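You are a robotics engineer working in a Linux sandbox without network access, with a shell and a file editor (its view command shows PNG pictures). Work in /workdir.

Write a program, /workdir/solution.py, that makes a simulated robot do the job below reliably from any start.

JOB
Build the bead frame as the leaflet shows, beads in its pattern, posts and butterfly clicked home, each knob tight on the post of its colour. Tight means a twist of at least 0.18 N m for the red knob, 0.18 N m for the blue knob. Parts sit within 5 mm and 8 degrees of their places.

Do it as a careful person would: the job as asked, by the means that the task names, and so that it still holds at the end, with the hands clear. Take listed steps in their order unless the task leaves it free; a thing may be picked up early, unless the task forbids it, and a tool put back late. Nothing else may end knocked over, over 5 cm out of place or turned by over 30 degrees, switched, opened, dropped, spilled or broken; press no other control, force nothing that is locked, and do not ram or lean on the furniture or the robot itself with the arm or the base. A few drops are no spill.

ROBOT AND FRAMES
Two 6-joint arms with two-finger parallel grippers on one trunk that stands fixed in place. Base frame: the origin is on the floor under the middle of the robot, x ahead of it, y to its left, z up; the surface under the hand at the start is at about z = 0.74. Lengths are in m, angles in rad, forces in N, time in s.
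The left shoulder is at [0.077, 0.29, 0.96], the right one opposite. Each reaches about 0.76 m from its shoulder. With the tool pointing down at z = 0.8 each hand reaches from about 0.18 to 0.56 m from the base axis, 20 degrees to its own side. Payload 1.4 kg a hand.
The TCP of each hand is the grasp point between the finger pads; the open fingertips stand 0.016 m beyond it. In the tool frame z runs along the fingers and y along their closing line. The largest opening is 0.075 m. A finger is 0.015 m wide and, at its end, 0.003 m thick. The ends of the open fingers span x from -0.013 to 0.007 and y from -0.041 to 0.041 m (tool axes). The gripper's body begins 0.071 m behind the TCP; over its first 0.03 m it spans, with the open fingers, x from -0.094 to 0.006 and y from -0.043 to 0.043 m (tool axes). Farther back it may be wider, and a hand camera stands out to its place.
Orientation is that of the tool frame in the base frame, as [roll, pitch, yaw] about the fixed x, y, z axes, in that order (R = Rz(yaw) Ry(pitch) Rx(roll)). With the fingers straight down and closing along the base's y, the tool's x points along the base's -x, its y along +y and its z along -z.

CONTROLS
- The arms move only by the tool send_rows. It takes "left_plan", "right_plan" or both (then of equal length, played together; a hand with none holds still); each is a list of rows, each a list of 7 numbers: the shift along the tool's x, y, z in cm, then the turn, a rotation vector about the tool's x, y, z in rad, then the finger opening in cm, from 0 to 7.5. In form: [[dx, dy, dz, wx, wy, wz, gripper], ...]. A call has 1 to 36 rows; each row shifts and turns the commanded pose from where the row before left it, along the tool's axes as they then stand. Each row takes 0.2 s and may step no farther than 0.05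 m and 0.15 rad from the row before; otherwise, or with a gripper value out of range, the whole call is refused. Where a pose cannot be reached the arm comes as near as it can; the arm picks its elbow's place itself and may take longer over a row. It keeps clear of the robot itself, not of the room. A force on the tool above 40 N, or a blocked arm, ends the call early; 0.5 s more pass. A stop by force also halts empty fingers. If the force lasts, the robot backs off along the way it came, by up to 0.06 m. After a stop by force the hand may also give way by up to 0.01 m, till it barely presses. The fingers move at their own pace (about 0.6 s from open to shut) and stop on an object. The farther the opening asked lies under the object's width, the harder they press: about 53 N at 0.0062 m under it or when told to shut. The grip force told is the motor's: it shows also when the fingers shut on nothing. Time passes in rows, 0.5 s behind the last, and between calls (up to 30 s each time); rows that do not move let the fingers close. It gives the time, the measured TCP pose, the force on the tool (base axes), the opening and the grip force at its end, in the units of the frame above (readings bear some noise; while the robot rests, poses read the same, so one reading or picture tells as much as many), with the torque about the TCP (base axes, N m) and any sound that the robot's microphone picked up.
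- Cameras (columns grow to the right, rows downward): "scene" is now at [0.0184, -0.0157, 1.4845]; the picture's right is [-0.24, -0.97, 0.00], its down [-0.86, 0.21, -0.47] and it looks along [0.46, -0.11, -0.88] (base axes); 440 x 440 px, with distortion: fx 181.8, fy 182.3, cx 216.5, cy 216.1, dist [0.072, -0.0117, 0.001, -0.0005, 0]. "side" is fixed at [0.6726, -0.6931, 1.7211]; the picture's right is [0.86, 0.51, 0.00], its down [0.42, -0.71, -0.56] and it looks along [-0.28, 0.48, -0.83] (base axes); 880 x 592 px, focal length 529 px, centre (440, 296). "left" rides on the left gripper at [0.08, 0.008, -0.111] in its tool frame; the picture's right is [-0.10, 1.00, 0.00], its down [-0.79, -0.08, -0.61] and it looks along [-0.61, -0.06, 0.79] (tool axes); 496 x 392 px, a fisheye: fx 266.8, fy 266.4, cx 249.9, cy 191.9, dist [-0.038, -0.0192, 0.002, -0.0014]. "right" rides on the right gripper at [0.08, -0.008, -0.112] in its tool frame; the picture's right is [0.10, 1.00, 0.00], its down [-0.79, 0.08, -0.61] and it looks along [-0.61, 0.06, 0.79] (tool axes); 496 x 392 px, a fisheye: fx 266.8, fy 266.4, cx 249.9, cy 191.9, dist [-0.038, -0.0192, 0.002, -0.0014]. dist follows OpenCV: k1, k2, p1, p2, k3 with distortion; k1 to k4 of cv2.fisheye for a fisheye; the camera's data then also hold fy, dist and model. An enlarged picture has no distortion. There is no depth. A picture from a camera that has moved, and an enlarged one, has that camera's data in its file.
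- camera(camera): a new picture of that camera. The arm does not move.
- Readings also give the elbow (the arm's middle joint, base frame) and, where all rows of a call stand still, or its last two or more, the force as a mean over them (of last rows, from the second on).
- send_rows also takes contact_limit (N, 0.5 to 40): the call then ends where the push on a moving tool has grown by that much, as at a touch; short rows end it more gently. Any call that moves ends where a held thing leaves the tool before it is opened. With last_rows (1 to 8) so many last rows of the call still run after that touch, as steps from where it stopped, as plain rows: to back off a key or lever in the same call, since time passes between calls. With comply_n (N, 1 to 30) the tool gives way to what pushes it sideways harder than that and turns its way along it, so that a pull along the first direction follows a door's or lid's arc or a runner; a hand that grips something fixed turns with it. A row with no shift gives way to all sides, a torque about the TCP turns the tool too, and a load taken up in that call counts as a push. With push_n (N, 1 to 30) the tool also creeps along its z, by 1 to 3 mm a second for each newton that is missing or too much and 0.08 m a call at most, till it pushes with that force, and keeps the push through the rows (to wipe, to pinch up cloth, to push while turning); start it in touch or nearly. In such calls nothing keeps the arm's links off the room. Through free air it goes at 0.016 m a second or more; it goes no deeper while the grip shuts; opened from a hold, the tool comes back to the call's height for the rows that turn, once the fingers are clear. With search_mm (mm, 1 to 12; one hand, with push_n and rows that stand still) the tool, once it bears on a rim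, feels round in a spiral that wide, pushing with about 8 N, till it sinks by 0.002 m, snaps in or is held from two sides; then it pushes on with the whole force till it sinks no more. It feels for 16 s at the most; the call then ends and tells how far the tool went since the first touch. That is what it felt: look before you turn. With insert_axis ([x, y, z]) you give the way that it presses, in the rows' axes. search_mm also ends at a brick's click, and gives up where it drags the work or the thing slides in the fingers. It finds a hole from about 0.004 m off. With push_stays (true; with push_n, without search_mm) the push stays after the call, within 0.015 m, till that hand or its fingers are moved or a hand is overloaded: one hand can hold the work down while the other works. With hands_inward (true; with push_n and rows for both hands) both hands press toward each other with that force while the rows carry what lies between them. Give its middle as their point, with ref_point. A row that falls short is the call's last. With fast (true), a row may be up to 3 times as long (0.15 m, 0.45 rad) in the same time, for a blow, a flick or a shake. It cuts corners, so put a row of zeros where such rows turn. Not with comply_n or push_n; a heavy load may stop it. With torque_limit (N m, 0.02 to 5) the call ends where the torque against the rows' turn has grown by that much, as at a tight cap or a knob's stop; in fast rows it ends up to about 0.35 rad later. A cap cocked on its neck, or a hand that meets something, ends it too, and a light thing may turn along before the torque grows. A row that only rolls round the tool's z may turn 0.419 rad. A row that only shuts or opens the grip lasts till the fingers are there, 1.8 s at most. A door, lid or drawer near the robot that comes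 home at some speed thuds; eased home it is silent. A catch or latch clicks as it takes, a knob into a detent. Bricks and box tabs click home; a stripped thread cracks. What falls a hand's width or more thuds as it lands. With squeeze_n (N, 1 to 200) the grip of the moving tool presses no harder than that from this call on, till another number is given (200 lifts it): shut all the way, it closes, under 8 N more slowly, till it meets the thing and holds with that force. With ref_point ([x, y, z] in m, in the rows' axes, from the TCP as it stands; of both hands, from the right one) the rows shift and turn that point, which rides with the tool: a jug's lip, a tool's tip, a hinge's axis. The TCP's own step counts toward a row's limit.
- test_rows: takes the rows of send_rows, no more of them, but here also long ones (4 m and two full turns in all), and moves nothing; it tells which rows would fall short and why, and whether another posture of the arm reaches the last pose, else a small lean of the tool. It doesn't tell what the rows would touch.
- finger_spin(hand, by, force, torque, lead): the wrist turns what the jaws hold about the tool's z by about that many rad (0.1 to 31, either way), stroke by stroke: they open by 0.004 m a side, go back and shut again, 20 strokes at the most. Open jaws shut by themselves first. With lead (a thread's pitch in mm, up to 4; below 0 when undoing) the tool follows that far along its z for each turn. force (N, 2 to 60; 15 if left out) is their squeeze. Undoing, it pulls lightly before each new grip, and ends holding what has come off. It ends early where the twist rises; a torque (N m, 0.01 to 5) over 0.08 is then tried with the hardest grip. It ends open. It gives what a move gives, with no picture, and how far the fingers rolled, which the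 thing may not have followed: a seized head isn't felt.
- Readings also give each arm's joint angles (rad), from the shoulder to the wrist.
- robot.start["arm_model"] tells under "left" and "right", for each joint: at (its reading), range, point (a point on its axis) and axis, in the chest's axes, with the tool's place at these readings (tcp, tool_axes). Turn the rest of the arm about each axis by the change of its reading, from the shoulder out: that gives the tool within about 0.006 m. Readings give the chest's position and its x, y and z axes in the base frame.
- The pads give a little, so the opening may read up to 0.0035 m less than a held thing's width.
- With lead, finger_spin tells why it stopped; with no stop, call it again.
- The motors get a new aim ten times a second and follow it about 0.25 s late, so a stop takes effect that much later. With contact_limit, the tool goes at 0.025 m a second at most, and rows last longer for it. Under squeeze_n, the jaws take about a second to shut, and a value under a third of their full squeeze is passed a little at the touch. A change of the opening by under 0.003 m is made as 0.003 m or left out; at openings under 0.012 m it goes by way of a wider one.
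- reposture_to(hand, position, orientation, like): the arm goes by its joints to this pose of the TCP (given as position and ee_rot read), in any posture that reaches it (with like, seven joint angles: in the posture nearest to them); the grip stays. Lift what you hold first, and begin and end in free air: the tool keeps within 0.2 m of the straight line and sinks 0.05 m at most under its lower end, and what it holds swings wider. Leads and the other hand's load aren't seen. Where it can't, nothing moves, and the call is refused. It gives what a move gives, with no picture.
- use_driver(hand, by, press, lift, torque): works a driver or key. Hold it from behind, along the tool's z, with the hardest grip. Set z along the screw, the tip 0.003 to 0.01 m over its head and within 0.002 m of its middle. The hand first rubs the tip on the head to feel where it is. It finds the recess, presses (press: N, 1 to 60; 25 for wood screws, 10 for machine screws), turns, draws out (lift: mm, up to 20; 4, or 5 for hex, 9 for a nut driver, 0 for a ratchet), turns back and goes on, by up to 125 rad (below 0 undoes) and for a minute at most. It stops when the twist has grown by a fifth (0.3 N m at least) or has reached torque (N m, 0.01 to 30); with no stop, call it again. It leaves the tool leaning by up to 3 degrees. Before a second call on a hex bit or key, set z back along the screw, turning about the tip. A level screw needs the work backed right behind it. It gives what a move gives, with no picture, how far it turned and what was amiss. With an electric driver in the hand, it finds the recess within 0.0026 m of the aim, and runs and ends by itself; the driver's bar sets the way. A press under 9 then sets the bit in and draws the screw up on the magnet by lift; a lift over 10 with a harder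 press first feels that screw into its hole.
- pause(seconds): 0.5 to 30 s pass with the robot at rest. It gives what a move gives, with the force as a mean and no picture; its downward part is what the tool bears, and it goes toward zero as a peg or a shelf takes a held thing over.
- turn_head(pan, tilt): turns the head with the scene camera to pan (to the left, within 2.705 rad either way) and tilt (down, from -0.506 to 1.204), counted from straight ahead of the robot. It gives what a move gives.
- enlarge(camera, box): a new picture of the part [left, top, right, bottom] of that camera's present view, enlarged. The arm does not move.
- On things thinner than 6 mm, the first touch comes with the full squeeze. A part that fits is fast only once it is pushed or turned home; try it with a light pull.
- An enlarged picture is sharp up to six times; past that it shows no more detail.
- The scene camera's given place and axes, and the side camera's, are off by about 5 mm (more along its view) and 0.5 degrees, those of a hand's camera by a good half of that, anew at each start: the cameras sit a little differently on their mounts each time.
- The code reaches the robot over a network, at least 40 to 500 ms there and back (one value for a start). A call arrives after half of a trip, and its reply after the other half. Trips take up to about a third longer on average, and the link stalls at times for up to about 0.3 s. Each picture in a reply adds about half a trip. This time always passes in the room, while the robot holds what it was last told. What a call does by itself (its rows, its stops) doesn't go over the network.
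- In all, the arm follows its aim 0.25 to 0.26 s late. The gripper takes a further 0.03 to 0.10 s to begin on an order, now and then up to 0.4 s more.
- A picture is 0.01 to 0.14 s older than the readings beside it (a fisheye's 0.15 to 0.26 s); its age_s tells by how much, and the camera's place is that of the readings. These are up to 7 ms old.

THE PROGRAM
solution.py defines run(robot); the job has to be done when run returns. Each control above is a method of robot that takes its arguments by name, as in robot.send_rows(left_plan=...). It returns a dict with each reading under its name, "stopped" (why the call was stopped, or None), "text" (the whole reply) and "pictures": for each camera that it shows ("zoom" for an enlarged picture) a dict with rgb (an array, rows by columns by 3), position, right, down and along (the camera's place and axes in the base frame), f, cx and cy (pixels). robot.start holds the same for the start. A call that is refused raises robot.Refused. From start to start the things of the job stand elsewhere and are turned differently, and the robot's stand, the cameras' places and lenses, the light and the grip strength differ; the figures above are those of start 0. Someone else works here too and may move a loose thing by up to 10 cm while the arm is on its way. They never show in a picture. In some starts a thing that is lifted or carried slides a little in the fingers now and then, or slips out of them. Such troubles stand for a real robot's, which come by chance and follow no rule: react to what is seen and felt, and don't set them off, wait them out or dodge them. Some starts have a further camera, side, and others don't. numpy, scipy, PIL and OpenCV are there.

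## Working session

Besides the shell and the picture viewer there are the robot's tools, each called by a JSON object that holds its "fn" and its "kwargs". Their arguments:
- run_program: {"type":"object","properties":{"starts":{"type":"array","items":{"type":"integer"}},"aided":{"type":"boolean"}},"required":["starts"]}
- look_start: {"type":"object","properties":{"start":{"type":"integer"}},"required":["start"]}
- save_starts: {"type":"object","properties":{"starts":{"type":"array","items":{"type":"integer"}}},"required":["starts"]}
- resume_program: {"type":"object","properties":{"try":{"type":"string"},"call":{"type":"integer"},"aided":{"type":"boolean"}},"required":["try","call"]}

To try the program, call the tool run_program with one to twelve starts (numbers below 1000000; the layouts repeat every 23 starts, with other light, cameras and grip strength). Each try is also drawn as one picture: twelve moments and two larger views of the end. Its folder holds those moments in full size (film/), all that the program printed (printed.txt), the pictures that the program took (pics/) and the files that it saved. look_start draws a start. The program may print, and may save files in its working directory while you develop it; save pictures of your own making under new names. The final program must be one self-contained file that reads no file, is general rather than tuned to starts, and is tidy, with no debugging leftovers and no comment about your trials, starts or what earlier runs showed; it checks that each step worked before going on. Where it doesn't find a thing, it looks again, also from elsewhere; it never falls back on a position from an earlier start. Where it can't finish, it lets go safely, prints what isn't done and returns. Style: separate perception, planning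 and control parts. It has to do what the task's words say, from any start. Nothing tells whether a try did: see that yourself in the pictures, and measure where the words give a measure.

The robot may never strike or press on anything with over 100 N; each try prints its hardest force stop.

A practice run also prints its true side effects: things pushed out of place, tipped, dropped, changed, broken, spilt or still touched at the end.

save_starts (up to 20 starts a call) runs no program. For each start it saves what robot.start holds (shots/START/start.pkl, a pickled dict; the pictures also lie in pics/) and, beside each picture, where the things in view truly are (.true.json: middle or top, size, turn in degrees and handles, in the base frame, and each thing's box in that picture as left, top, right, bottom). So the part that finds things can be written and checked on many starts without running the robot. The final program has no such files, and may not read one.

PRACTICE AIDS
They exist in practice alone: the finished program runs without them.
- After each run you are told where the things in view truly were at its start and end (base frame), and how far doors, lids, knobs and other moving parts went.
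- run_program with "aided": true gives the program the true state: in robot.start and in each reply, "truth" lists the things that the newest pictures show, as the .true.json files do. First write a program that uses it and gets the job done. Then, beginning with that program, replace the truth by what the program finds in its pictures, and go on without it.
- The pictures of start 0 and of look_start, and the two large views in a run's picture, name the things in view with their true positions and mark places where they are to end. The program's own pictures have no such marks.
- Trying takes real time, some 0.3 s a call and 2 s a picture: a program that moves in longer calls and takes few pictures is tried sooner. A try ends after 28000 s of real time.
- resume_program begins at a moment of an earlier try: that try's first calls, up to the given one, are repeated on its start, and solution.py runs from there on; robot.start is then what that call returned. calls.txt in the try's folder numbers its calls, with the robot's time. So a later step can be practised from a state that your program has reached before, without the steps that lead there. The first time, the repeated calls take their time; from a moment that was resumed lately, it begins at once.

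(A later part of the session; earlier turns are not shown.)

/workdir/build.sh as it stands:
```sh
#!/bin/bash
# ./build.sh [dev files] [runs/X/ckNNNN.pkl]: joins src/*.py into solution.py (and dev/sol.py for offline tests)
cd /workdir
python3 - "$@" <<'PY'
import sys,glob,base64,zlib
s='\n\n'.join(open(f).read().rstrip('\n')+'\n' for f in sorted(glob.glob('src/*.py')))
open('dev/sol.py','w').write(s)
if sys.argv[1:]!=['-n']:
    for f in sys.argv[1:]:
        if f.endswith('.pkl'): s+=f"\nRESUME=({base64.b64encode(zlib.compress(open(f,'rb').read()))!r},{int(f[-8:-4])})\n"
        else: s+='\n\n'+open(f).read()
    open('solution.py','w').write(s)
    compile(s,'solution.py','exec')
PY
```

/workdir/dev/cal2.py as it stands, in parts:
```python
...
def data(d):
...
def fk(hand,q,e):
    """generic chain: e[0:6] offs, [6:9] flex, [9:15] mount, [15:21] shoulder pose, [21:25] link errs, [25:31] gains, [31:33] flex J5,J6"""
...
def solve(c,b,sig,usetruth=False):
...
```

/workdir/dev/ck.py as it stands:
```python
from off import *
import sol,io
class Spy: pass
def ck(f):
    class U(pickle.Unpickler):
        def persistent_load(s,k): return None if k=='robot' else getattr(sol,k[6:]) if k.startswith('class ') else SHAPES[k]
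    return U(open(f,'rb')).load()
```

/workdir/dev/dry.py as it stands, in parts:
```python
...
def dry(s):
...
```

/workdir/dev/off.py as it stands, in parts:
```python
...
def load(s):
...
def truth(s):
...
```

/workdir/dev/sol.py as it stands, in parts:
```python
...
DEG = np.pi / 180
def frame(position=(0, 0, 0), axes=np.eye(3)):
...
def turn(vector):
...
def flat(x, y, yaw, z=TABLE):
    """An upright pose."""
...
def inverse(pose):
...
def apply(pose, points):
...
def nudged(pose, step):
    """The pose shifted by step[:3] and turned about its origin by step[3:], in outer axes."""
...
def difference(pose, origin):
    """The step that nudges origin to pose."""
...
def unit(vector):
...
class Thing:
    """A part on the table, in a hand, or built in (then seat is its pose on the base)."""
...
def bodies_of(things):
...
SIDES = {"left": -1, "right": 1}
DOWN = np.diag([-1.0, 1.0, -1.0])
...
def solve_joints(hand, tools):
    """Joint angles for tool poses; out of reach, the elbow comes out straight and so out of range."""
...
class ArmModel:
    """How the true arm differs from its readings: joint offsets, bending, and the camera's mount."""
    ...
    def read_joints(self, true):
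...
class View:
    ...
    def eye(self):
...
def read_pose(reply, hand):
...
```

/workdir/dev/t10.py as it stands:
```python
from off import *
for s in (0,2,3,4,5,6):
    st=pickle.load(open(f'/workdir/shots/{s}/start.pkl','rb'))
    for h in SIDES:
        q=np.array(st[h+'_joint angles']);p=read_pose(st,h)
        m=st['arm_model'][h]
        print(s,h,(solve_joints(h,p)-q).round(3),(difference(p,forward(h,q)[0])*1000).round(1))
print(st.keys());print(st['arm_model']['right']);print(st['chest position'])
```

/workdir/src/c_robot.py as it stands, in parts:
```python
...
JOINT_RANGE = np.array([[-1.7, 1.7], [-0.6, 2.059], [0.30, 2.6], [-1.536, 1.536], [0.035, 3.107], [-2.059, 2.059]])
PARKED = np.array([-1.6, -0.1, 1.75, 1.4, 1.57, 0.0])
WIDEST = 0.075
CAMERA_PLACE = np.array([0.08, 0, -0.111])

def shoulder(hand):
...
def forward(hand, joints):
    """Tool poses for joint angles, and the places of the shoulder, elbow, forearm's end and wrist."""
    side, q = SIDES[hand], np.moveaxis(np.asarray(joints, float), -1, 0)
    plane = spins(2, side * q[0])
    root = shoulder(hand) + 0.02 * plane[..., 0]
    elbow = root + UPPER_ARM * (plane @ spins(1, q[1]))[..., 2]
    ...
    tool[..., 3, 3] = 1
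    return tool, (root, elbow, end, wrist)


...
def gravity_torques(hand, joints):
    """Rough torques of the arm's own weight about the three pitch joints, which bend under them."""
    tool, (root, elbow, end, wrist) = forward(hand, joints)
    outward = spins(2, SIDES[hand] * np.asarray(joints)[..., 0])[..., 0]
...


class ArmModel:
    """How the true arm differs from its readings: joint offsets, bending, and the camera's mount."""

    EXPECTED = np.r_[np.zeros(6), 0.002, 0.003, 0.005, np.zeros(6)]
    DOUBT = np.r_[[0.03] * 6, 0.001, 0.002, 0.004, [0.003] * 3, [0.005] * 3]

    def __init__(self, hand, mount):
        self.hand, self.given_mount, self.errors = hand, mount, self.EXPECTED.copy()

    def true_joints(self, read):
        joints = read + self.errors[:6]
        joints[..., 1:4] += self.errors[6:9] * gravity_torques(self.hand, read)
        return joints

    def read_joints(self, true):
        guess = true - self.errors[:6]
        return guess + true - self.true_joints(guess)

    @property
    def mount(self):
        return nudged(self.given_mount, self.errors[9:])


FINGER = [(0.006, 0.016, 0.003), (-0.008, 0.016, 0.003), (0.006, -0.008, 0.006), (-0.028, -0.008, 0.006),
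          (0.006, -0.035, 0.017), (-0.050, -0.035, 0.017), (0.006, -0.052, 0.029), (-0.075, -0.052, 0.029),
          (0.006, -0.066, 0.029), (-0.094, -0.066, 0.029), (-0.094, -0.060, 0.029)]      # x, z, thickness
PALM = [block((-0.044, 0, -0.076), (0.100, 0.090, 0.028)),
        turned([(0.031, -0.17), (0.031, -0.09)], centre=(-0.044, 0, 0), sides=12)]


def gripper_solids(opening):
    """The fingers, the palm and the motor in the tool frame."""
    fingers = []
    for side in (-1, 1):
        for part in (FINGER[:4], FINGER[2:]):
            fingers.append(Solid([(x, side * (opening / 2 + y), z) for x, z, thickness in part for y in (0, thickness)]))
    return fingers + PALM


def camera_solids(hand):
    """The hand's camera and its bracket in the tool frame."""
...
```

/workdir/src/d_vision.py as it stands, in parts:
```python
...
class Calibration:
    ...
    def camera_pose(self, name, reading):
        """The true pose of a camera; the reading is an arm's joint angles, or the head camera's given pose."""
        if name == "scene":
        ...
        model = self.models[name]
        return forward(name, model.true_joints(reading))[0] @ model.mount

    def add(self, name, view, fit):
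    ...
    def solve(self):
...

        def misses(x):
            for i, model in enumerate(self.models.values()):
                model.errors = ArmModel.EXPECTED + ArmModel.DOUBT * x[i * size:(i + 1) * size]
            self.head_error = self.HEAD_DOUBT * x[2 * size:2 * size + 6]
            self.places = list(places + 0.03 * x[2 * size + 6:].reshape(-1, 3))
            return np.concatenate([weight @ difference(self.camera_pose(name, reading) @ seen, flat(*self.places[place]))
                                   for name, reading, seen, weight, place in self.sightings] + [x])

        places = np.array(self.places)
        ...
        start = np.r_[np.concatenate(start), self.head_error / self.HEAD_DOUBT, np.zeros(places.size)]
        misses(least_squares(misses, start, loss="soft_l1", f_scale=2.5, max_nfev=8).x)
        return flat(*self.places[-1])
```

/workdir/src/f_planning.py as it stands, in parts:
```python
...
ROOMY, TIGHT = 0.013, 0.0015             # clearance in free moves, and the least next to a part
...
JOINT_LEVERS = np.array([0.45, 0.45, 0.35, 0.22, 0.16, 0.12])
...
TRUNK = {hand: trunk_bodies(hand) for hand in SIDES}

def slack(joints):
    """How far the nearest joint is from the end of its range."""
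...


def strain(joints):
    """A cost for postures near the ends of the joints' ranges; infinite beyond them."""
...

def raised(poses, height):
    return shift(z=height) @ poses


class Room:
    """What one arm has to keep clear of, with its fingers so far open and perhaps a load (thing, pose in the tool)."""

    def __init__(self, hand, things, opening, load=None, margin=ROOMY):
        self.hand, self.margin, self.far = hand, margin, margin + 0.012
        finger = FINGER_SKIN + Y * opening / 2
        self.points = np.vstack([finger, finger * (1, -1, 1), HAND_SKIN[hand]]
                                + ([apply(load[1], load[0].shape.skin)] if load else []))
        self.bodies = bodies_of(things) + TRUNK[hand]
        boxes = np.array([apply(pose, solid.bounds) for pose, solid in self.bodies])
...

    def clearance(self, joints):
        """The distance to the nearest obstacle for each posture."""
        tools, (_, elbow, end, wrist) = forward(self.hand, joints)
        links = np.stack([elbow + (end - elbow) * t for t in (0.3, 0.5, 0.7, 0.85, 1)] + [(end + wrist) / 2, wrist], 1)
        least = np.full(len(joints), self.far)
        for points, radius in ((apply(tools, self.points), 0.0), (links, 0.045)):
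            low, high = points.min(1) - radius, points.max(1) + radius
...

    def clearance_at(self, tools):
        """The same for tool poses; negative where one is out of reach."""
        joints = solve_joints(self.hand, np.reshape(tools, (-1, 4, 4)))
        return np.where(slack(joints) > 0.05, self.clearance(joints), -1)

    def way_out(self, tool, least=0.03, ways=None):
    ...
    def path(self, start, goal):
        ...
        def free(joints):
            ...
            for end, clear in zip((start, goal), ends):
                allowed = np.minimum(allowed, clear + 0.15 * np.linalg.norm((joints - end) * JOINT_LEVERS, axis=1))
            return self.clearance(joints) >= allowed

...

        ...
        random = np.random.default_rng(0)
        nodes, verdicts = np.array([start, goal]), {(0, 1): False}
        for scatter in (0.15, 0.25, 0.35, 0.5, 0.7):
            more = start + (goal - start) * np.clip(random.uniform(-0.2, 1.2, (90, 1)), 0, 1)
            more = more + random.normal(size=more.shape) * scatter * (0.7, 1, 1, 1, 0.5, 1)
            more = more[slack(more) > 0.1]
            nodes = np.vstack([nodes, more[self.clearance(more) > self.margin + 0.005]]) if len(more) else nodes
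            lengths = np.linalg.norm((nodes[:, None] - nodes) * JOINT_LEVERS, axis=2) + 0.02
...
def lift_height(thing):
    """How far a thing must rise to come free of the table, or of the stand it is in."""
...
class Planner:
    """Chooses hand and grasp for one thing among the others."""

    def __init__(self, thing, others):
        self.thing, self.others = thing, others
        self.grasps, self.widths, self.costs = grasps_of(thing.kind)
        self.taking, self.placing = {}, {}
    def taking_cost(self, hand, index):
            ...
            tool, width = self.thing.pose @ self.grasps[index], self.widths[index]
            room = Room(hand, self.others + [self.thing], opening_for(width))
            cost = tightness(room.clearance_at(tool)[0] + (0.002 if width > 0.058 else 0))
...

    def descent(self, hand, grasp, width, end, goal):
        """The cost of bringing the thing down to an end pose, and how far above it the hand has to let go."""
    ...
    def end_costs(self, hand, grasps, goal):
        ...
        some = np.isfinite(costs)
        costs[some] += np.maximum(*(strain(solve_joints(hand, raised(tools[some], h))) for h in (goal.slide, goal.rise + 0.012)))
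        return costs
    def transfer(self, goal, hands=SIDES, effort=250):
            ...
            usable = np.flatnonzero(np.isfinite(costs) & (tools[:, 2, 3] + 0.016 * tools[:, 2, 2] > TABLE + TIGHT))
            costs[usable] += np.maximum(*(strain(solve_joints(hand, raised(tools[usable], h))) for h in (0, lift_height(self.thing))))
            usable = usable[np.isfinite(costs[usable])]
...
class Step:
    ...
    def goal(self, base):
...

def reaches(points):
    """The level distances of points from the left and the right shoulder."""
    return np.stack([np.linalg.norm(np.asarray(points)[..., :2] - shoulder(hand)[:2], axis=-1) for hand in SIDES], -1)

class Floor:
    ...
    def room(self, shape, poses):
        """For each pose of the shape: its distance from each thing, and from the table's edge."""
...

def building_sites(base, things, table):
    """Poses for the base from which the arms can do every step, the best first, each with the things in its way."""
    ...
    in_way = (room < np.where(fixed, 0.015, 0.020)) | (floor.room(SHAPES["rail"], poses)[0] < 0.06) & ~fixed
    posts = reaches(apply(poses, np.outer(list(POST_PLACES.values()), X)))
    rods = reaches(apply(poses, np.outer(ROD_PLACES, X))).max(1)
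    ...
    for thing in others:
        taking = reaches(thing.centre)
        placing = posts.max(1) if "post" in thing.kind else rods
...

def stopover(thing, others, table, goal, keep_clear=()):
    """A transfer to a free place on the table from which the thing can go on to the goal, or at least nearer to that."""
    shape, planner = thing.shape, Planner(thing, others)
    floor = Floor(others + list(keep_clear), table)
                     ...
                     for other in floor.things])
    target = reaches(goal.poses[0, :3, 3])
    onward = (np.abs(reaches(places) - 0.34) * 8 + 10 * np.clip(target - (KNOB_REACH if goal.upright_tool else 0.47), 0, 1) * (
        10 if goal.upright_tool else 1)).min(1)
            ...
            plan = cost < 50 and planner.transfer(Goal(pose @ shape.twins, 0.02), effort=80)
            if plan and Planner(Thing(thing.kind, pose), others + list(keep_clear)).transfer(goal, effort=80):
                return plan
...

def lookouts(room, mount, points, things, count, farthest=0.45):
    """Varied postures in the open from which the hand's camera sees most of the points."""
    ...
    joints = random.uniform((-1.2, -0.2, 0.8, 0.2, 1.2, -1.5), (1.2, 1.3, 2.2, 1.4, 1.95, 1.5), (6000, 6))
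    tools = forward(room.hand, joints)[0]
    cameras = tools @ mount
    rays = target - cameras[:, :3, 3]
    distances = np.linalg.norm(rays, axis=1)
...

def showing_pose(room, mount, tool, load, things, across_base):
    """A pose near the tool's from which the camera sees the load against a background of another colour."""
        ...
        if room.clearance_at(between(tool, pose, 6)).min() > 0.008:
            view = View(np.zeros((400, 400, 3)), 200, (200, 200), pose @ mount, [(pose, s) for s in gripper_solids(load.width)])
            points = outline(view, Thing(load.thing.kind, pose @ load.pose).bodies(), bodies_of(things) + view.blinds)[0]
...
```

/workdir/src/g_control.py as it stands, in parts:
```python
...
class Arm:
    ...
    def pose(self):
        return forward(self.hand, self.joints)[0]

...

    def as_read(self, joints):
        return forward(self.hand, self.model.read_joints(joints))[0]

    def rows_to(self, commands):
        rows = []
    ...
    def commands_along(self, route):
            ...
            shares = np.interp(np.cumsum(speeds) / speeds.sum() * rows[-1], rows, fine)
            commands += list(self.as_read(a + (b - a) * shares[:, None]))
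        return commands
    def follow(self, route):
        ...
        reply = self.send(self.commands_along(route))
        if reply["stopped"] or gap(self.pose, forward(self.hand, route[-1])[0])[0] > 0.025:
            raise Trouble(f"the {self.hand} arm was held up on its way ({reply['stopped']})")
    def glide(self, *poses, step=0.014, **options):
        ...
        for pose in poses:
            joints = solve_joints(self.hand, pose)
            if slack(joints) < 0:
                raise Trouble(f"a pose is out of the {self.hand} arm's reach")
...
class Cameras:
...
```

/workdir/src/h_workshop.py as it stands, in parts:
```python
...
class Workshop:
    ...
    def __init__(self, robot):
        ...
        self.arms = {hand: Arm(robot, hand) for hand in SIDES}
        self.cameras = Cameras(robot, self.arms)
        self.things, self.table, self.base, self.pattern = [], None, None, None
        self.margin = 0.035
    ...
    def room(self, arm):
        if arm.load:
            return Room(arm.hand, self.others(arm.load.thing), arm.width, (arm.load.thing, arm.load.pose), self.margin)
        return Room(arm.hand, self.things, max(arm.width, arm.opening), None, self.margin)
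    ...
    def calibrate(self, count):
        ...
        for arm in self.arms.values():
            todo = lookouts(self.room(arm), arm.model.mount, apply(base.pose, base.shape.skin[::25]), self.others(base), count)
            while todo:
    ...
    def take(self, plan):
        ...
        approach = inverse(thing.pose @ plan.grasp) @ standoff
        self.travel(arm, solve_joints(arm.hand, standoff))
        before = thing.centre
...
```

```bash
cd /workdir/dev && export OMP_NUM_THREADS=1 && sed -i "s/q=np.array(st\[h+'_joint angles'\])/q=np.delete(np.array(st[h+'_joint angles']),2)/" t10.py && python3 t10.py | cut -c1-1500
```

```text
0 left [ 0.001  0.001 -0.002  0.001 -0.001  0.001] [ 0.  -0.5  0.2 -0.7  0.5  0.4]
0 right [ 0.001 -0.003  0.    -0.     0.001  0.002] [-0.2  0.1  0.5 -0.1 -2.9 -1.4]
2 left [ 0.001  0.001 -0.     0.    -0.    -0.   ] [ 0.1 -0.3 -0.3 -0.8  1.2 -1.4]
2 right [-0.001  0.002 -0.     0.     0.    -0.   ] [-0.1 -0.1 -0.3  1.1  1.  -0.6]
3 left [ 0.    -0.001  0.001 -0.002  0.     0.001] [ 0.2  0.1 -0.1  1.3 -1.2  0.6]
3 right [-0.001 -0.001  0.001  0.001 -0.001 -0.002] [-0.1 -0.5  0.1 -0.2  1.   0.6]
4 left [-0.     0.     0.     0.    -0.    -0.001] [-0.1  0.  -0.1 -0.3  0.6 -0.6]
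4 right [ 0.002  0.001 -0.001  0.     0.001  0.001] [ 0.3  0.2 -0.1 -0.5  1.   0.4]
5 left [ 0.002  0.    -0.001 -0.     0.001  0.001] [-0.1 -0.5  0.1  0.1 -0.8 -0.6]
5 right [ 0.    -0.001  0.001  0.001 -0.001  0.001] [-0.2  0.4 -0.1  1.3  0.3 -0.6]
6 left [ 0.001 -0.002  0.001 -0.001 -0.001 -0.001] [-0.2 -0.2  0.1 -0.8 -0.9 -1.6]
6 right [-0.001  0.     0.001 -0.001  0.     0.001] [ 0.2 -0.2 -0.2 -0.3  0.2 -1.4]
dict_keys(['stopped', 'text', 't', 'left_position', 'left_ee_rot', 'left_ft_force', 'left_moment', 'left_width', 'left_finger_force', 'left_joint angles', 'left_elbow', 'right_position', 'right_ee_rot', 'right_ft_force', 'right_moment', 'right_width', 'right_finger_force', 'right_joint angles', 'right_elbow', 'chest position', 'chest axes', 'head pan, tilt', 'pictures', 'arm_model'])
{'at': [0.72047, 0.20508, 0.0, 1.47131, 1.46224, 1.57254, 0.71593], 'range': [[-2.58309, 3.01942], [-1.53589, 2.05949], [0.0, 0.0], [0.03491, 3.05433], [-1.53589, 1.53589], [0.03491, 3.10669], [-2.05949, 2.05949]], 'point': [[0.06, -0.3, -0.0409], [0.075, -0.2868, 0.0], [0.075, -0.2868, 0.0], [0.1154, -0.2513, 0.2585], [0.3033, -0.0864, 0.2923], [0.3331, -0.0602, 0.2184], [0.3036, -0.0862, 0.183]], 'axis': [[0.0, 0.0, 1.0], [-0.6598, 0.7515, 0.0], [0.0, 0.0, 0.0], [-0.6598, 0.7515, 0.0], [-0.6598, 0.7515, 0.0], [-0.7515, -0.6598, -0.003], [0.0034, 0.0007, -1.0]], 'slides': [False, False, False, False, False, False, False], 'tcp': [0.26, -0.0864, 0.0519], 'tool_axes': [[-1.0, -0.0045, -0.0034], [-0.0045, 1.0, 0.0007], [0.0034, 0.0007, -1.0]]}
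[0.0, 0.0, 0.9599]
```

```bash
cd /workdir/dev && export OMP_NUM_THREADS=1 && cat > cal4.py <<'E'
from cal2 import *
base=np.r_[ArmModel.DOUBT,np.zeros(18)]
def V(**k):
    s=base.copy()
    for a,v in k.items(): s[dict(sh=np.s_[15:18],rot=np.s_[18:21],link=np.s_[21:25],gain=np.s_[25:31],j5=np.s_[31:32],flex=np.s_[6:9],off=np.s_[:6],mt=np.s_[9:12],mr=np.s_[12:15])[a]]=v
    return s
for d in sys.argv[1:]:
    c,b=data(d);s=int(d.split('start')[1]);st=pickle.load(open(f'/workdir/shots/{s}/start.pkl','rb'))
    t,e=solve(c,b,V(sh=.015,rot=.012,off=.035),True);print(d,t)
    for h,r in zip(SIDES,e):
        r=r+np.r_[ArmModel.EXPECTED,np.zeros(18)]
        print('  off',np.degrees(r[:6]).round(1),'flex',(r[6:9]*1e3).round(1),'mt',(r[9:15]*1e3).round(1),'sh',(r[15:18]*1e3).round(1),np.degrees(r[18:21]).round(2))
        out=[]
        for p in [read_pose(st,h)]+[frame((x,-SIDES[h]*y,z),DOWN) for x,y,z in ((.3,.3,.8),(.45,.3,.8),(.35,.1,.8),(.35,.3,.95))]:
            q=solve_joints(h,p);out.append(str((difference(fk(h,q.copy(),r),p)[:3]*1000).round(0)))
        print('     ',' '.join(out))
E
(python3 cal4.py ../runs/018_start{0,2} > /tmp/a.txt &  python3 cal4.py ../runs/018_start{3,4} > /tmp/b.txt; wait); cat /tmp/a.txt /tmp/b.txt
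```

```text
../runs/018_start0 ev 302 chi 0.64 place [-0.  -0.   2.1] head [ 0.9  0.2 -0.7  0.1 -0.4 -0.5]
  off [-0.4 -0.1 -0.1 -3.1 -1.2  1.7] flex [0.1 1.5 7.3] mt [ 2.2 -1.  -2.6  2.3 -1.6 -0.2] sh [-8.5  4.   4.6] [0.42 0.12 0.04]
      [ 1. -4.  0.] [3. 2. 2.] [2. 3. 1.] [ 1. -3.  0.] [3. 2. 1.]
  off [ 0.2  0.1  0.4 -1.8  2.2 -0. ] flex [0.7 2.1 8. ] mt [ 1.7 -0.3 -1.9 -1.  -1.   0.1] sh [-3.8  4.9  2. ] [ 0.04 -0.73  0.02]
      [ 2.  1. -2.] [-1. -1.  0.] [-1. -0. -1.] [ 1.  1. -1.] [-1. -1. -1.]
../runs/018_start2 ev 317 chi 0.81 place [-0.   0.  -0.2] head [ 0.5 -1.   0.8  0.5  0.6 -0.3]
  off [ 0.4 -0.1 -0.2 -0.9  0.6 -0.4] flex [0.6 1.3 3.4] mt [-0.6 -2.1  3.5 -2.  -1.8  0.8] sh [0.6 0.8 0.9] [ 0.54 -0.39 -0.05]
      [4. 1. 2.] [5. 2. 1.] [4. 1. 1.] [ 3.  0. -1.] [4. 0. 1.]
  off [-0.5 -0.5 -0.3  1.3  1.2  0.6] flex [1.8 4.2 9.8] mt [-2.9 -1.5 -1.5 -4.3  0.7  0.8] sh [9.5 5.9 2. ] [-0.02 -0.12 -0.06]
      [-1. 10.  0.] [-0.  1.  2.] [-2. -1. -2.] [ 4. -5. -1.] [-0.  0. -0.]
../runs/018_start3 ev 271 chi 0.90 place [ 0.  -0.   2.4] head [ 0.7  0.3  0.4  0.2  0.7 -0.1]
  off [ 0.7 -1.6 -0.2 -3.  -0.1  1.7] flex [1.4 1.7 4.4] mt [ 1.  -0.5 -0.  -0.4 -1.2 -0.4] sh [-9.3  4.   1.4] [ 0.79 -0.21 -0.08]
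      [2. 7. 7.] [6. 1. 4.] [ 4. -1.  5.] [-0. -6.  2.] [ 2. -1.  4.]
  off [-0.3 -0.5 -1.9 -4.2  0.  -3.3] flex [1.5 2.1 4.8] mt [ 1.2 -0.9 -3.6 -1.9 -6.2 -0.9] sh [-24.3   5.5  -5.2] [-0.69 -0.56 -0.04]
      [-6. 18. -3.] [ 6. -1. -1.] [ 3. -2. -1.] [ 1. 12. -3.] [-0.  1.  0.]
../runs/018_start4 ev 436 chi 1.20 place [-0.1 -0.  -3.5] head [ 1.5  0.3 -0.1  0.6  0.2  0.8]
  off [-0.6 -1.2  0.2 -0.7 -2.  -3.8] flex [1.4 2.6 8.7] mt [-2.  -1.9  1.2 -6.4  4.7  2. ] sh [-1.6 -3.8 -1.3] [ 0.88 -0.86  0.08]
      [-4. -3.  1.] [ 0. -1.  3.] [-1.  1.  4.] [-1.  1.  1.] [-3. -3.  2.]
  off [ 0.2 -0.8  0.4  4.4 -0.6 -3.5] flex [1.9 3.6 4.4] mt [-0.6 -0.1 -2.  -5.8 -3.  -1.2] sh [24.1  0.5 -5.1] [-0.27 -1.18  0.02]
      [ 4. 11. -1.] [ 2. -1.  2.] [ 1. -0.  1.] [  3. -14.  -1.] [-0.  0.  0.]
```

```bash
cd /workdir
python3 - <<'E'
import re
p='src/c_robot.py';s=open(p).read()
s=s.replace('''PARKED = np.array([-1.6, -0.1, 1.75, 1.4, 1.57, 0.0])
''','''PARKED = np.array([-1.6, -0.1, 1.75, 1.4, 1.57, 0.0])
HOME = np.array([0.0, 0.26, 1.64, 1.24, 1.57, 0.0])
''')
s=s.replace('''"""Tool poses for joint angles, and the places of the shoulder, elbow, forearm's end and wrist."""''','''"""Tool poses for joint angles, and the places of the shoulder, elbow, forearm's end, wrist and wrist motor."""''')
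s=s.replace("    return tool, (root, elbow, end, wrist)\n","    return tool, (root, elbow, end, wrist, wrist + 0.065 * link[..., 0])\n")
s=s.replace("tool, (root, elbow, end, wrist) = forward(hand, joints)","tool, (root, elbow, end, wrist, _) = forward(hand, joints)")
a=s.index('class ArmModel');b=s.index('FINGER = [')
s=s[:a]+'''class ArmModel:
    """The true arm, and how it differs from its readings.

    The errors are the joints' offsets and bending, the camera's mount, and the shift and tilt of the
    arm's root. The shift counts from the place that makes the readings right in the home posture.
    """

    EXPECTED = np.r_[np.zeros(6), 0.0015, 0.0025, 0.006, np.zeros(11)]
    DOUBT = np.r_[0.01, 0.015, 0.015, 0.045, 0.03, 0.045, 0.001, 0.0015, 0.003,
                  [0.0025] * 3, [0.004] * 3, [0.002] * 3, 0.01, 0.01]

    def __init__(self, hand, mount):
        self.hand, self.given_mount = hand, mount
        self.set_errors(self.EXPECTED)

    def set_errors(self, errors):
        self.errors, self.mount = errors, nudged(self.given_mount, errors[9:15])
        tilt = frame(shoulder(self.hand)) @ turn(np.r_[errors[18:], 0]) @ frame(-shoulder(self.hand))
        drift = tilt @ forward(self.hand, self.true_joints(HOME))[0] - forward(self.hand, HOME)[0]
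        self.root = frame(errors[15:18] - drift[:3, 3]) @ tilt

    def true_joints(self, read):
        joints = read + self.errors[:6]
        joints[..., 1:4] += self.errors[6:9] * gravity_torques(self.hand, read)
        return joints

    def reading(self, joints):
        """The tool poses that are read in these true postures."""
        guess = joints - self.errors[:6]
        return forward(self.hand, guess + joints - self.true_joints(guess))[0]

    def tool(self, joints):
        return self.root @ forward(self.hand, joints)[0]

    def solve(self, tools):
        return solve_joints(self.hand, inverse(self.root) @ tools)

    def slack(self, joints):
        """How far the nearest joint is from the end of its range, truly or by its reading."""
        low, high = JOINT_RANGE.T + (np.maximum(self.errors[:6], 0), np.minimum(self.errors[:6], 0))
        return np.minimum(joints - low, high - joints).min(-1)

    def reach(self, points):
        """The level distance of points from the shoulder."""
        return np.linalg.norm(np.asarray(points)[..., :2] - apply(self.root, shoulder(self.hand))[:2], axis=-1)


'''+s[b:]
open(p,'w').write(s)

p='src/d_vision.py';s=open(p).read()
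s=s.replace("        return forward(name, model.true_joints(reading))[0] @ model.mount\n","        return model.tool(model.true_joints(reading)) @ model.mount\n")
s=s.replace("model.errors = ArmModel.EXPECTED + ArmModel.DOUBT * x[i * size:(i + 1) * size]","model.set_errors(ArmModel.EXPECTED + ArmModel.DOUBT * x[i * size:(i + 1) * size])")
s=s.replace('''            return np.concatenate([weight @ difference(self.camera_pose(name, reading) @ seen, flat(*self.places[place]))
                                   for name, reading, seen, weight, place in self.sightings] + [x])
''','''            errors = np.array([weight @ difference(self.camera_pose(name, reading) @ seen, flat(*self.places[place]))
                               for name, reading, seen, weight, place in self.sightings])
            return np.r_[(errors / (1 + (errors ** 2).sum(1, keepdims=True) / 30) ** 0.25).ravel(), x]
''')
s=s.replace('least_squares(misses, start, loss="soft_l1", f_scale=2.5, max_nfev=8)','least_squares(misses, start, max_nfev=10)')
open(p,'w').write(s)
E
./build.sh -n; cd dev; export OMP_NUM_THREADS=1; cat > cal5.py <<'E'
from ck import *
print(forward('right',HOME)[0][:3,3])
for d in sys.argv[1:]:
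    s=int(d.split('start')[1]);w=ck(sorted(glob.glob(f'{d}/ck*.pkl'))[-1]);b=[t for t in truth(s) if t['name']=='frame base'][0]
    c=w.cameras.calibration
    for m in c.models.values(): m.set_errors(ArmModel.EXPECTED)
    c.head_error*=0;t0=time.time();c.solve();c.solve()
    chi=[round(float(np.sqrt(np.mean((wt@difference(c.camera_pose(n,r)@seen,flat(*c.places[p])))**2))),1) for n,r,seen,wt,p in c.sightings]
    print(d,((c.places[0]-np.r_[b['centre'][:2],b['yaw']*DEG])*1000).round(1),(c.head_error/c.HEAD_DOUBT).round(1),chi,round(time.time()-t0,1))
    for m in c.models.values(): print('   ',((m.errors-m.EXPECTED)/m.DOUBT).round(1))
E
python3 cal5.py ../runs/018_start{0,2,3,4}
```

```text
[ 0.3555 -0.2999  0.9523]
../runs/018_start0 [-0.9 -0.2  5.4] [ 0.7  0.  -0.7  0.1 -0.4 -0.2] [0.5, 0.3, 0.7, 0.7, 0.3, 0.7, 0.5, 0.9, 0.8, 1.0, 0.3, 0.6, 0.6, 0.3, 0.4, 0.8, 0.9, 0.9, 0.5, 0.4] 4.1
    [-1.   0.  -0.1 -1.2 -0.7  0.7 -1.4 -0.5  0.4  0.9 -0.4 -1.   0.6 -0.4  0.1  0.3  0.5  0.2  0.6  0.1]
    [ 0.6  0.2  0.5 -0.7  1.3 -0.  -0.9 -0.1  0.6  0.7 -0.1 -0.6 -0.2 -0.3 -0.  -0.6 -0.5 -0.3  0.  -1.2]
../runs/018_start2 [-0.7  0.6  4.6] [ 0.2 -1.2  0.8  0.4  0.7  0.2] [0.8, 0.8, 0.7, 0.7, 0.9, 0.7, 1.0, 0.8, 0.7, 0.6, 0.7, 0.7, 1.2, 0.5, 0.7, 0.4, 0.3, 0.4, 1.5, 1.3] 4.0
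    [ 0.3 -0.1 -0.3 -0.3  0.3 -0.2 -0.9 -0.8 -0.6 -0.2 -0.8  1.3 -0.5 -0.4  0.2  0.1  0.3  0.1  0.8 -0.7]
    [-0.3 -0.3 -0.2  0.5  0.7  0.3  0.   0.5  1.1 -1.1 -0.4 -0.6 -0.8  0.1  0.1 -0.2  0.2 -0.1 -0.  -0.4]
../runs/018_start3 [-0.8  0.5  8.3] [0.5 0.2 0.4 0.  0.7 0.5] [0.4, 0.9, 0.9, 0.8, 1.2, 0.4, 1.4, 0.9, 1.0, 0.8, 0.8, 0.5, 1.4] 3.0
    [ 0.5 -0.6 -0.5 -1.2  0.   0.6 -0.5 -0.7 -0.4  0.2 -0.1 -0.4  0.  -0.  -0.  -0.3 -0.2  1.1  0.5 -0.8]
    [-0.3 -0.3 -1.4 -1.9  0.1 -1.4 -0.3 -0.7 -0.1  0.4 -0.3 -1.1 -0.3 -1.3 -0.1  0.   0.1  0.3 -0.8 -0.9]
../runs/018_start4 [ 0.1  0.1 -8.9] [ 1.5  0.8 -0.1  0.6  0.2  0.2] [0.5, 0.8, 1.5, 1.1, 0.9, 0.5, 0.7, 1.0, 1.2, 1.2, 3.1, 0.7, 1.0, 0.5, 0.7, 2.2, 0.7, 1.3, 0.7, 1.0] 5.5
    [-0.6 -0.5  0.1 -0.3 -1.1 -1.5 -0.6 -0.1  0.5 -0.8 -0.7  0.3 -1.4  1.2  0.2 -0.2 -0.4  0.6  1.2 -1.5]
    [-0.1 -0.5 -0.1  1.9 -0.3 -1.4  0.   0.3  0.1 -0.2  0.2 -0.7 -1.3 -0.7 -0.1 -0.4  0.1  0.1 -0.3 -1.9]
```

```bash
cd /workdir && python3 - <<'E'
p='src/f_planning.py';s=open(p).read()
def rep(a,b,n=1):
    global s
    assert s.count(a)>=1,a
    if n: assert s.count(a)==n,(a,s.count(a))
    s=s.replace(a,b)
a=s.index('def slack(joints)');b=s.index('def raised(')
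s=s[:a]+'''def strain(model, tools):
    """A cost for tool poses that bring joints near the ends of their ranges; infinite beyond them."""
    margin = model.slack(model.solve(tools))
    return np.where(margin > 0.05, 3 * np.clip(1 - margin / 0.3, 0, 1) ** 2, np.inf)


'''+s[b:]
rep('''    def __init__(self, hand, things, opening, load=None, margin=ROOMY):
        self.hand, self.margin, self.far = hand, margin, margin + 0.012''','''    def __init__(self, model, things, opening, load=None, margin=ROOMY):
        self.model, self.margin, self.far = model, margin, margin + 0.012''')
rep("HAND_SKIN[hand]]\n","HAND_SKIN[model.hand]]\n")
rep("bodies_of(things) + TRUNK[hand]","bodies_of(things) + TRUNK[model.hand]")
rep('''        tools, (_, elbow, end, wrist) = forward(self.hand, joints)
        links = np.stack([elbow + (end - elbow) * t for t in (0.3, 0.5, 0.7, 0.85, 1)] + [(end + wrist) / 2, wrist], 1)
''','''        tools, (_, elbow, end, wrist, motor) = forward(self.model.hand, joints)
        links = [elbow + (end - elbow) * t for t in (0.3, 0.5, 0.7, 0.85, 1)] + [(end + wrist) / 2, wrist, motor]
        tools, links = self.model.root @ tools, apply(self.model.root, np.stack(links, 1))
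''')
rep("(links, 0.045)","(links, 0.053)")
rep('''        joints = solve_joints(self.hand, np.reshape(tools, (-1, 4, 4)))
        return np.where(slack(joints) > 0.05, self.clearance(joints), -1)
''','''        joints = self.model.solve(np.reshape(tools, (-1, 4, 4)))
        return np.where(self.model.slack(joints) > 0.03, self.clearance(joints), -1)
''')
rep('''                allowed = np.minimum(allowed, clear + 0.15 * np.linalg.norm((joints - end) * JOINT_LEVERS, axis=1))
''','''                away = np.linalg.norm((joints - end) * JOINT_LEVERS, axis=1)
                allowed = np.minimum(allowed, clear + 0.03 * away + 0.12 * np.maximum(away - 0.08, 0))
''')
rep('''        nodes, verdicts = np.array([start, goal]), {(0, 1): False}
''','''        nodes, verdicts = np.array([start, goal]), {(0, 1): False}
        exits = self.model.solve(np.array([
            frame(way * step) @ tool for tool in self.model.tool(nodes) for step in (0.03, 0.06, 0.09)
            for way in (Z, -tool[:3, 2], tool[:3, 0], -tool[:3, 0], unit(Z + tool[:3, 0]), unit(Z - tool[:3, 0]))]))
        nodes = np.vstack([nodes, exits[(self.model.slack(exits) > 0.05) & free(exits)]])
''')
rep("more = more[slack(more) > 0.1]","more = more[self.model.slack(more) > 0.1]")
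rep('''    def __init__(self, thing, others):
        self.thing, self.others = thing, others
''','''    def __init__(self, models, thing, others):
        self.models, self.thing, self.others = models, thing, others
''')
s=s.replace("Room(hand, self.others","Room(self.models[hand], self.others")
rep("np.maximum(*(strain(solve_joints(hand, raised(tools[some], h))) for h in (goal.slide, goal.rise + 0.012)))","np.maximum(*(strain(self.models[hand], raised(tools[some], h)) for h in (goal.slide, goal.rise + 0.012)))")
rep("np.maximum(*(strain(solve_joints(hand, raised(tools[usable], h))) for h in (0, lift_height(self.thing))))","np.maximum(*(strain(self.models[hand], raised(tools[usable], h)) for h in (0, lift_height(self.thing))))")
rep('''def reaches(points):''','''def reaches(models, points):''')
rep("np.stack([np.linalg.norm(np.asarray(points)[..., :2] - shoulder(hand)[:2], axis=-1) for hand in SIDES], -1)","np.stack([model.reach(points) for model in models.values()], -1)")
rep("def building_sites(base,","def building_sites(models, base,")
rep("def stopover(thing,","def stopover(models, thing,")
s=s.replace("reaches(apply","reaches(models, apply").replace("reaches(thing.centre)","reaches(models, thing.centre)").replace("reaches(goal.poses","reaches(models, goal.poses").replace("reaches(places)","reaches(models, places)")
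rep("Planner(thing, others)","Planner(models, thing, others)")
rep("Planner(Thing(thing.kind, pose)","Planner(models, Thing(thing.kind, pose)")
rep("def lookouts(room, mount, points","def lookouts(room, points")
rep('''    tools = forward(room.hand, joints)[0]
    cameras = tools @ mount
''','''    tools = room.model.tool(joints)
    cameras = tools @ room.model.mount
''')
rep("def showing_pose(room, mount, tool","def showing_pose(room, tool")
rep("pose @ mount, [(pose","pose @ room.model.mount, [(pose")
open(p,'w').write(s)

p='src/g_control.py';s=open(p).read()
rep("return forward(self.hand, self.joints)[0]","return self.model.tool(self.joints)")
rep('''    def as_read(self, joints):
        return forward(self.hand, self.model.read_joints(joints))[0]

''','')
s=s.replace("self.as_read(","self.model.reading(")
rep("forward(self.hand, route[-1])[0]","self.model.tool(route[-1])")
rep('''            joints = solve_joints(self.hand, pose)
            if slack(joints) < 0:''','''            joints = self.model.solve(pose)
            if self.model.slack(joints) < 0:''')
open(p,'w').write(s)

p='src/h_workshop.py';s=open(p).read()
s=s.replace("Room(arm.hand,","Room(arm.model,").replace("self.room(arm), arm.model.mount,","self.room(arm),").replace("solve_joints(arm.hand, ","arm.model.solve(")
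rep("        self.cameras = Cameras(robot, self.arms)\n","        self.models = {hand: arm.model for hand, arm in self.arms.items()}\n        self.cameras = Cameras(robot, self.arms)\n")
open(p,'w').write(s)
p='src/i_job.py';s=open(p).read()
s=s.replace("self.room(arm), arm.model.mount,","self.room(arm),").replace("solve_joints(arm.hand, ","arm.model.solve(")
for f in ('building_sites','stopover','Planner','reaches'): s=s.replace(f+'(',f+'(self.models, ')
open(p,'w').write(s)
p='dev/dry.py';s=open(p).read()
for f in ('building_sites','stopover','Planner','reaches'): s=s.replace(f+'(',f+'(M,')
s=s.replace("def desc","M={h:ArmModel(h,np.eye(4)) for h in SIDES}\ndef desc")
open(p,'w').write(s)
E
./build.sh -n; cd dev; export OMP_NUM_THREADS=1; ls /tmp/scene*.pkl | wc -l; (python3 dry.py 0 1 2 3 4 5 6 7 8 9 10 11 > /tmp/a.txt 2>&1 & python3 dry.py 12 13 14 15 16 17 18 19 20 21 22 > /tmp/b.txt 2>&1; wait); cat /tmp/a.txt /tmp/b.txt
```

```text
23
207 342
0  site(0.29,0.01,-90) moves 3 [] 15s
1  site(0.33,0.02,90) moves 4 [] 8s
2  site(0.37,-0.29,-90) moves 1 [] 6s
3  site(0.33,0.02,90) moves 6 [] 14s
4  site(0.32,-0.01,90) moves 4 [] 11s
5  site(0.32,0.02,-90) moves 4 [] 14s
6  site(0.33,-0.05,-90) moves 3 [] 10s
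7  site(0.35,-0.34,-105) moves 5 [] 14s
8  site(0.33,-0.34,90) moves 1 [] 6s
9  site(0.33,0.01,-90) moves 5 ['FAIL cube [0.75 0.15] r=0.707'] 17s
10  site(0.29,-0.33,-90) moves 2 [] 5s
11  site(0.33,0.04,-90) moves 5 ['FAIL red knob [ 0.77 -0.42] r=0.716'] 10s
207 342
12  site(0.33,0.02,90) moves 4 [] 9s
13  site(0.33,0.02,-90) moves 5 [] 14s
14  site(0.34,0.05,-90) moves 8 [] 16s
15  site(0.32,0.04,90) moves 5 ['FAIL blue knob [ 0.75 -0.4 ] r=0.689'] 12s
16  site(0.33,0.04,-90) moves 5 [] 15s
17  site(0.33,-0.04,-90) moves 4 [] 9s
18  site(0.30,0.02,-90) moves 5 [] 13s
19  site(0.33,-0.01,-90) moves 6 [] 11s
20  site(0.32,0.01,-90) moves 5 [] 7s
21  site(0.33,0.07,90) moves 5 [] 12s
22  site(0.33,0.05,-90) moves 4 [] 9s
```

```bash
cd /workdir && ./build.sh dev/hooks.py dev/exp2.py
```

```text
(no output)
```

{"fn": "run_program", "kwargs": {"starts": [0,2,3,4]}}

```text
start 0: the program ran to its end; ended at 915 s after 670 calls; force stops 0; side effects: bf post red is still touched; picture: runs/019_start0/film.png
truly, at the start (base frame, m): frame base middle [0.468, -0.183, 0.762], turned -91.0 degrees; wooden rod middle [0.537, 0.181, 0.827], turned 177.0 degrees; wooden rod middle [0.534, 0.116, 0.827], turned 177.0 degrees; wooden rod middle [0.531, 0.051, 0.827], turned 177.0 degrees; ball bead middle [0.288, -0.102, 0.757], turned -140.0 degrees; ball bead middle [0.399, 0.05, 0.757], turned -10.0 degrees; ball bead middle [0.624, 0.166, 0.757], turned -168.0 degrees; cube bead middle [0.289, 0.246, 0.757], turned -87.0 degrees; cube bead middle [0.319, 0.364, 0.757], turned 53.0 degrees; cube bead middle [0.502, 0.268, 0.757], turned -24.0 degrees; drum bead middle [0.478, 0.343, 0.757], turned -124.0 degrees; drum bead middle [0.228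, 0.032, 0.757], turned 132.0 degrees; drum bead middle [0.369, 0.294, 0.757], turned 169.0 degrees; top rail middle [0.247, -0.426, 0.754], turned -82.0 degrees; red post middle [0.524, -0.452, 0.843], turned -101.0 degrees; red knob middle [0.352, -0.306, 0.75], turned 63.0 degrees
truly, at the end (base frame, m): frame base middle [0.283, 0.004, 0.762], turned -90.0 degrees; wooden rod middle [0.283, 0.068, 0.842], turned 55.0 degrees; wooden rod middle [0.283, 0.004, 0.842], turned -155.0 degrees; wooden rod middle [0.283, -0.062, 0.842], turned 48.0 degrees; ball bead middle [0.282, 0.003, 0.836], turned 174.0 degrees; ball bead middle [0.283, -0.063, 0.871], turned 125.0 degrees; ball bead middle [0.282, 0.068, 0.801], turned 120.0 degrees; cube bead middle [0.282, 0.068, 0.871], turned -90.0 degrees; cube bead middle [0.282, -0.062, 0.836], turned 0.0 degrees; cube bead middle [0.282, 0.004, 0.801], turned 180.0 degrees; drum bead middle [0.282, 0.004, 0.871], turned 57.0 degrees; drum bead middle [0.283, -0.061, 0.801], turned -49.0 degrees; drum bead middle [0.282, 0.067, 0.836], turned 170.0 degrees; top rail middle [0.247, -0.426, 0.754], turned -82.0 degrees; red post middle [0.283, 0.137, 0.89], turned 0.0 degrees; red knob middle [0.352, -0.306, 0.75], turned 63.0 degrees
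Traceback (most recent call last):
  File "solution.py", line 2073, in run
    if not hasattr(st,'thing'): w.build(st)
                                ~~~~~~~^^^^
  File "solution.py", line 1977, in build
    self.insert(arm, step, seat)
    ~~~~~~~~~~~^^^^^^^^^^^^^^^^^
  File "solution.py", line 1963, in insert
    raise Trouble(f"the {step.kind} does not go in")
<run_path>.Trouble: the red post does not go in

start 2: the program ran to its end; ended at 115 s after 64 calls; force stops 0; side effects: none; picture: runs/019_start2/film.png
truly, at the start (base frame, m): frame base middle [0.397, -0.229, 0.762], turned -3.0 degrees; wooden rod middle [0.515, 0.044, 0.827], turned -170.0 degrees; wooden rod middle [0.526, -0.02, 0.827], turned -170.0 degrees; wooden rod middle [0.537, -0.084, 0.827], turned -170.0 degrees; ball bead middle [0.323, -0.059, 0.757], turned -130.0 degrees; ball bead middle [0.241, -0.101, 0.757], turned -122.0 degrees; ball bead middle [0.425, 0.229, 0.757], turned -168.0 degrees; cube bead middle [0.254, 0.199, 0.757], turned -141.0 degrees; cube bead middle [0.563, 0.207, 0.757], turned 59.0 degrees; cube bead middle [0.43, 0.056, 0.757], turned -93.0 degrees; drum bead middle [0.421, 0.116, 0.757], turned 86.0 degrees; drum bead middle [0.317, 0.091, 0.757], turned -46.0 degrees; drum bead middle [0.343, 0.193, 0.757], turned -90.0 degrees; top rail middle [0.288, -0.575, 0.754], turned -73.0 degrees; red post middle [0.429, -0.578, 0.843], turned -75.0 degrees; red knob middle [0.48, -0.386, 0.75], turned 78.0 degrees
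truly, at the end (base frame, m): frame base middle [0.426, -0.294, 0.762], turned -1.0 degrees; wooden rod middle [0.515, 0.044, 0.827], turned -170.0 degrees; wooden rod middle [0.526, -0.02, 0.827], turned -170.0 degrees; wooden rod middle [0.537, -0.084, 0.827], turned -170.0 degrees; ball bead middle [0.323, -0.059, 0.757], turned -130.0 degrees; ball bead middle [0.241, -0.101, 0.757], turned -122.0 degrees; ball bead middle [0.425, 0.229, 0.757], turned -168.0 degrees; cube bead middle [0.254, 0.199, 0.757], turned -141.0 degrees; cube bead middle [0.563, 0.207, 0.757], turned 59.0 degrees; cube bead middle [0.43, 0.056, 0.757], turned -93.0 degrees; drum bead middle [0.421, 0.116, 0.757], turned 86.0 degrees; drum bead middle [0.317, 0.091, 0.757], turned -46.0 degrees; drum bead middle [0.343, 0.193, 0.757], turned -90.0 degrees; top rail middle [0.288, -0.575, 0.754], turned -73.0 degrees; red post middle [0.429, -0.578, 0.843], turned -75.0 degrees; red knob middle [0.48, -0.386, 0.75], turned 78.0 degrees
~~~~~~~^^^^^^^^^^^^^^^^^^^^^^^^^^^^^^^^^^^^^^^^^^^^^^^^^^^^^^^^^^^^^^^^^^^^^^^^^^^^^^^^^^^^^^
  File "solution.py", line 1863, in shift_thing
    self.put_down(self.take(plan), plan.end)
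                  ~~~~~~~~~^^^^^^
  File "solution.py", line 2032, in g
    log(n, *[getattr(x, 'kind', getattr(x, 'hand', '')) for x in a]); return f(s, *a, **k)
                                                                             ~^^^^^^^^^^^^
  File "solution.py", line 1812, in take
    raise Trouble(f"the {thing.kind} is not where it was seen")
<run_path>.Trouble: the base is not where it was seen

start 3: the program ran to its end; ended at 263 s after 171 calls; force stops 0; side effects: bf base is still touched; picture: runs/019_start3/film.png
truly, at the start (base frame, m): frame base middle [0.488, -0.017, 0.762], turned 98.0 degrees; wooden rod middle [0.668, 0.381, 0.827], turned -153.0 degrees; wooden rod middle [0.697, 0.324, 0.827], turned -153.0 degrees; wooden rod middle [0.727, 0.266, 0.827], turned -153.0 degrees; ball bead middle [0.326, 0.005, 0.757], turned -149.0 degrees; ball bead middle [0.451, 0.473, 0.757], turned 8.0 degrees; ball bead middle [0.435, 0.389, 0.757], turned 85.0 degrees; cube bead middle [0.52, 0.416, 0.757], turned 6.0 degrees; cube bead middle [0.351, 0.266, 0.757], turned 168.0 degrees; cube bead middle [0.3, -0.088, 0.757], turned -104.0 degrees; drum bead middle [0.298, 0.173, 0.757], turned -86.0 degrees; drum bead middle [0.414, 0.302, 0.757], turned -174.0 degrees; drum bead middle [0.379, 0.497, 0.757], turned -129.0 degrees; top rail middle [0.345, -0.296, 0.754], turned -91.0 degrees; red post middle [0.555, -0.284, 0.843], turned -106.0 degrees; red knob middle [0.267, -0.169, 0.75], turned 67.0 degrees
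truly, at the end (base frame, m): frame base middle [0.303, -0.008, 0.764], turned 91.0 degrees; wooden rod middle [0.668, 0.381, 0.827], turned -153.0 degrees; wooden rod middle [0.697, 0.324, 0.827], turned -153.0 degrees; wooden rod middle [0.727, 0.266, 0.827], turned -153.0 degrees; ball bead middle [0.498, 0.299, 0.757], turned -109.0 degrees; ball bead middle [0.451, 0.473, 0.757], turned 8.0 degrees; ball bead middle [0.435, 0.389, 0.757], turned 85.0 degrees; cube bead middle [0.52, 0.416, 0.757], turned 6.0 degrees; cube bead middle [0.351, 0.266, 0.757], turned 168.0 degrees; cube bead middle [0.359, 0.417, 0.757], turned 0.0 degrees; drum bead middle [0.419, -0.357, 0.757], turned -146.0 degrees; drum bead middle [0.414, 0.302, 0.757], turned -174.0 degrees; drum bead middle [0.379, 0.497, 0.757], turned -129.0 degrees; top rail middle [0.339, -0.377, 0.754], turned -90.0 degrees; red post middle [0.555, -0.284, 0.843], turned -106.0 degrees; red knob middle [0.42, -0.496, 0.75], turned -24.0 degrees
n f(s, *a, **k)
                                                                             ~^^^^^^^^^^^^
  File "solution.py", line 1834, in put_down
    self.travel(arm, arm.model.solve(raised(pose, 0.028) @ inverse(arm.load.pose)))
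    ~~~~~~~~~~~^^^^^^^^^^^^^^^^^^^^^^^^^^^^^^^^^^^^^^^^^^^^^^^^^^^^^^^^^^^^^^^^^^^^
  File "solution.py", line 1674, in travel
    arm.follow(route)
    ~~~~~~~~~~^^^^^^^
  File "solution.py", line 1538, in follow
    raise Trouble(f"the {self.hand} arm was held up on its way ({reply['stopped']})")
<run_path>.Trouble: the right arm was held up on its way (None)

start 4: the program ran to its end; ended at 67 s after 36 calls; force stops 0; side effects: none; picture: runs/019_start4/film.png
truly, at the start (base frame, m): frame base middle [0.51, -0.037, 0.762], turned 104.0 degrees; wooden rod middle [0.544, 0.338, 0.827], turned 174.0 degrees; wooden rod middle [0.537, 0.274, 0.827], turned 174.0 degrees; wooden rod middle [0.529, 0.209, 0.827], turned 174.0 degrees; ball bead middle [0.277, 0.05, 0.757], turned -77.0 degrees; ball bead middle [0.399, 0.215, 0.757], turned -15.0 degrees; ball bead middle [0.311, 0.293, 0.757], turned -34.0 degrees; cube bead middle [0.285, 0.115, 0.757], turned 180.0 degrees; cube bead middle [0.415, 0.307, 0.757], turned -39.0 degrees; cube bead middle [0.305, -0.021, 0.757], turned 146.0 degrees; drum bead middle [0.547, 0.484, 0.757], turned 35.0 degrees; drum bead middle [0.447, 0.442, 0.757], turned -147.0 degrees; drum bead middle [0.757, 0.368, 0.757], turned -14.0 degrees; top rail middle [0.35, -0.389, 0.754], turned 91.0 degrees; red post middle [0.55, -0.282, 0.843], turned -83.0 degrees; red knob middle [0.465, -0.509, 0.75], turned -15.0 degrees
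truly, at the end (base frame, m): frame base middle [0.51, -0.037, 0.762], turned 104.0 degrees; wooden rod middle [0.544, 0.338, 0.827], turned 174.0 degrees; wooden rod middle [0.537, 0.274, 0.827], turned 174.0 degrees; wooden rod middle [0.529, 0.209, 0.827], turned 174.0 degrees; ball bead middle [0.277, 0.05, 0.757], turned -77.0 degrees; ball bead middle [0.399, 0.215, 0.757], turned -15.0 degrees; ball bead middle [0.311, 0.293, 0.757], turned -34.0 degrees; cube bead middle [0.285, 0.115, 0.757], turned 180.0 degrees; cube bead middle [0.415, 0.307, 0.757], turned -39.0 degrees; cube bead middle [0.305, -0.021, 0.757], turned 146.0 degrees; drum bead middle [0.547, 0.484, 0.757], turned 35.0 degrees; drum bead middle [0.447, 0.442, 0.757], turned -147.0 degrees; drum bead middle [0.757, 0.368, 0.757], turned -14.0 degrees; top rail middle [0.35, -0.389, 0.754], turned 91.0 degrees; red post middle [0.55, -0.282, 0.843], turned -83.0 degrees; red knob middle [0.465, -0.509, 0.75], turned -15.0 degrees
b(Spy(robot)); w.prepare(); checkpoint(w,'prepared')
                         ~~~~~~~~~^^
  File "solution.py", line 1857, in prepare
    self.calibrate(6)
    ~~~~~~~~~~~~~~^^^
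  File "solution.py", line 1734, in calibrate
    self.travel(arm, todo.pop(int(np.argmin([np.abs(joints - arm.joints).max() for joints in todo]))))
    ~~~~~~~~~~~^^^^^^^^^^^^^^^^^^^^^^^^^^^^^^^^^^^^^^^^^^^^^^^^^^^^^^^^^^^^^^^^^^^^^^^^^^^^^^^^^^^^^^^
  File "solution.py", line 1673, in travel
    raise Trouble(f"there is no clear way for the {arm.hand} arm")
<run_path>.Trouble: there is no clear way for the right arm
```

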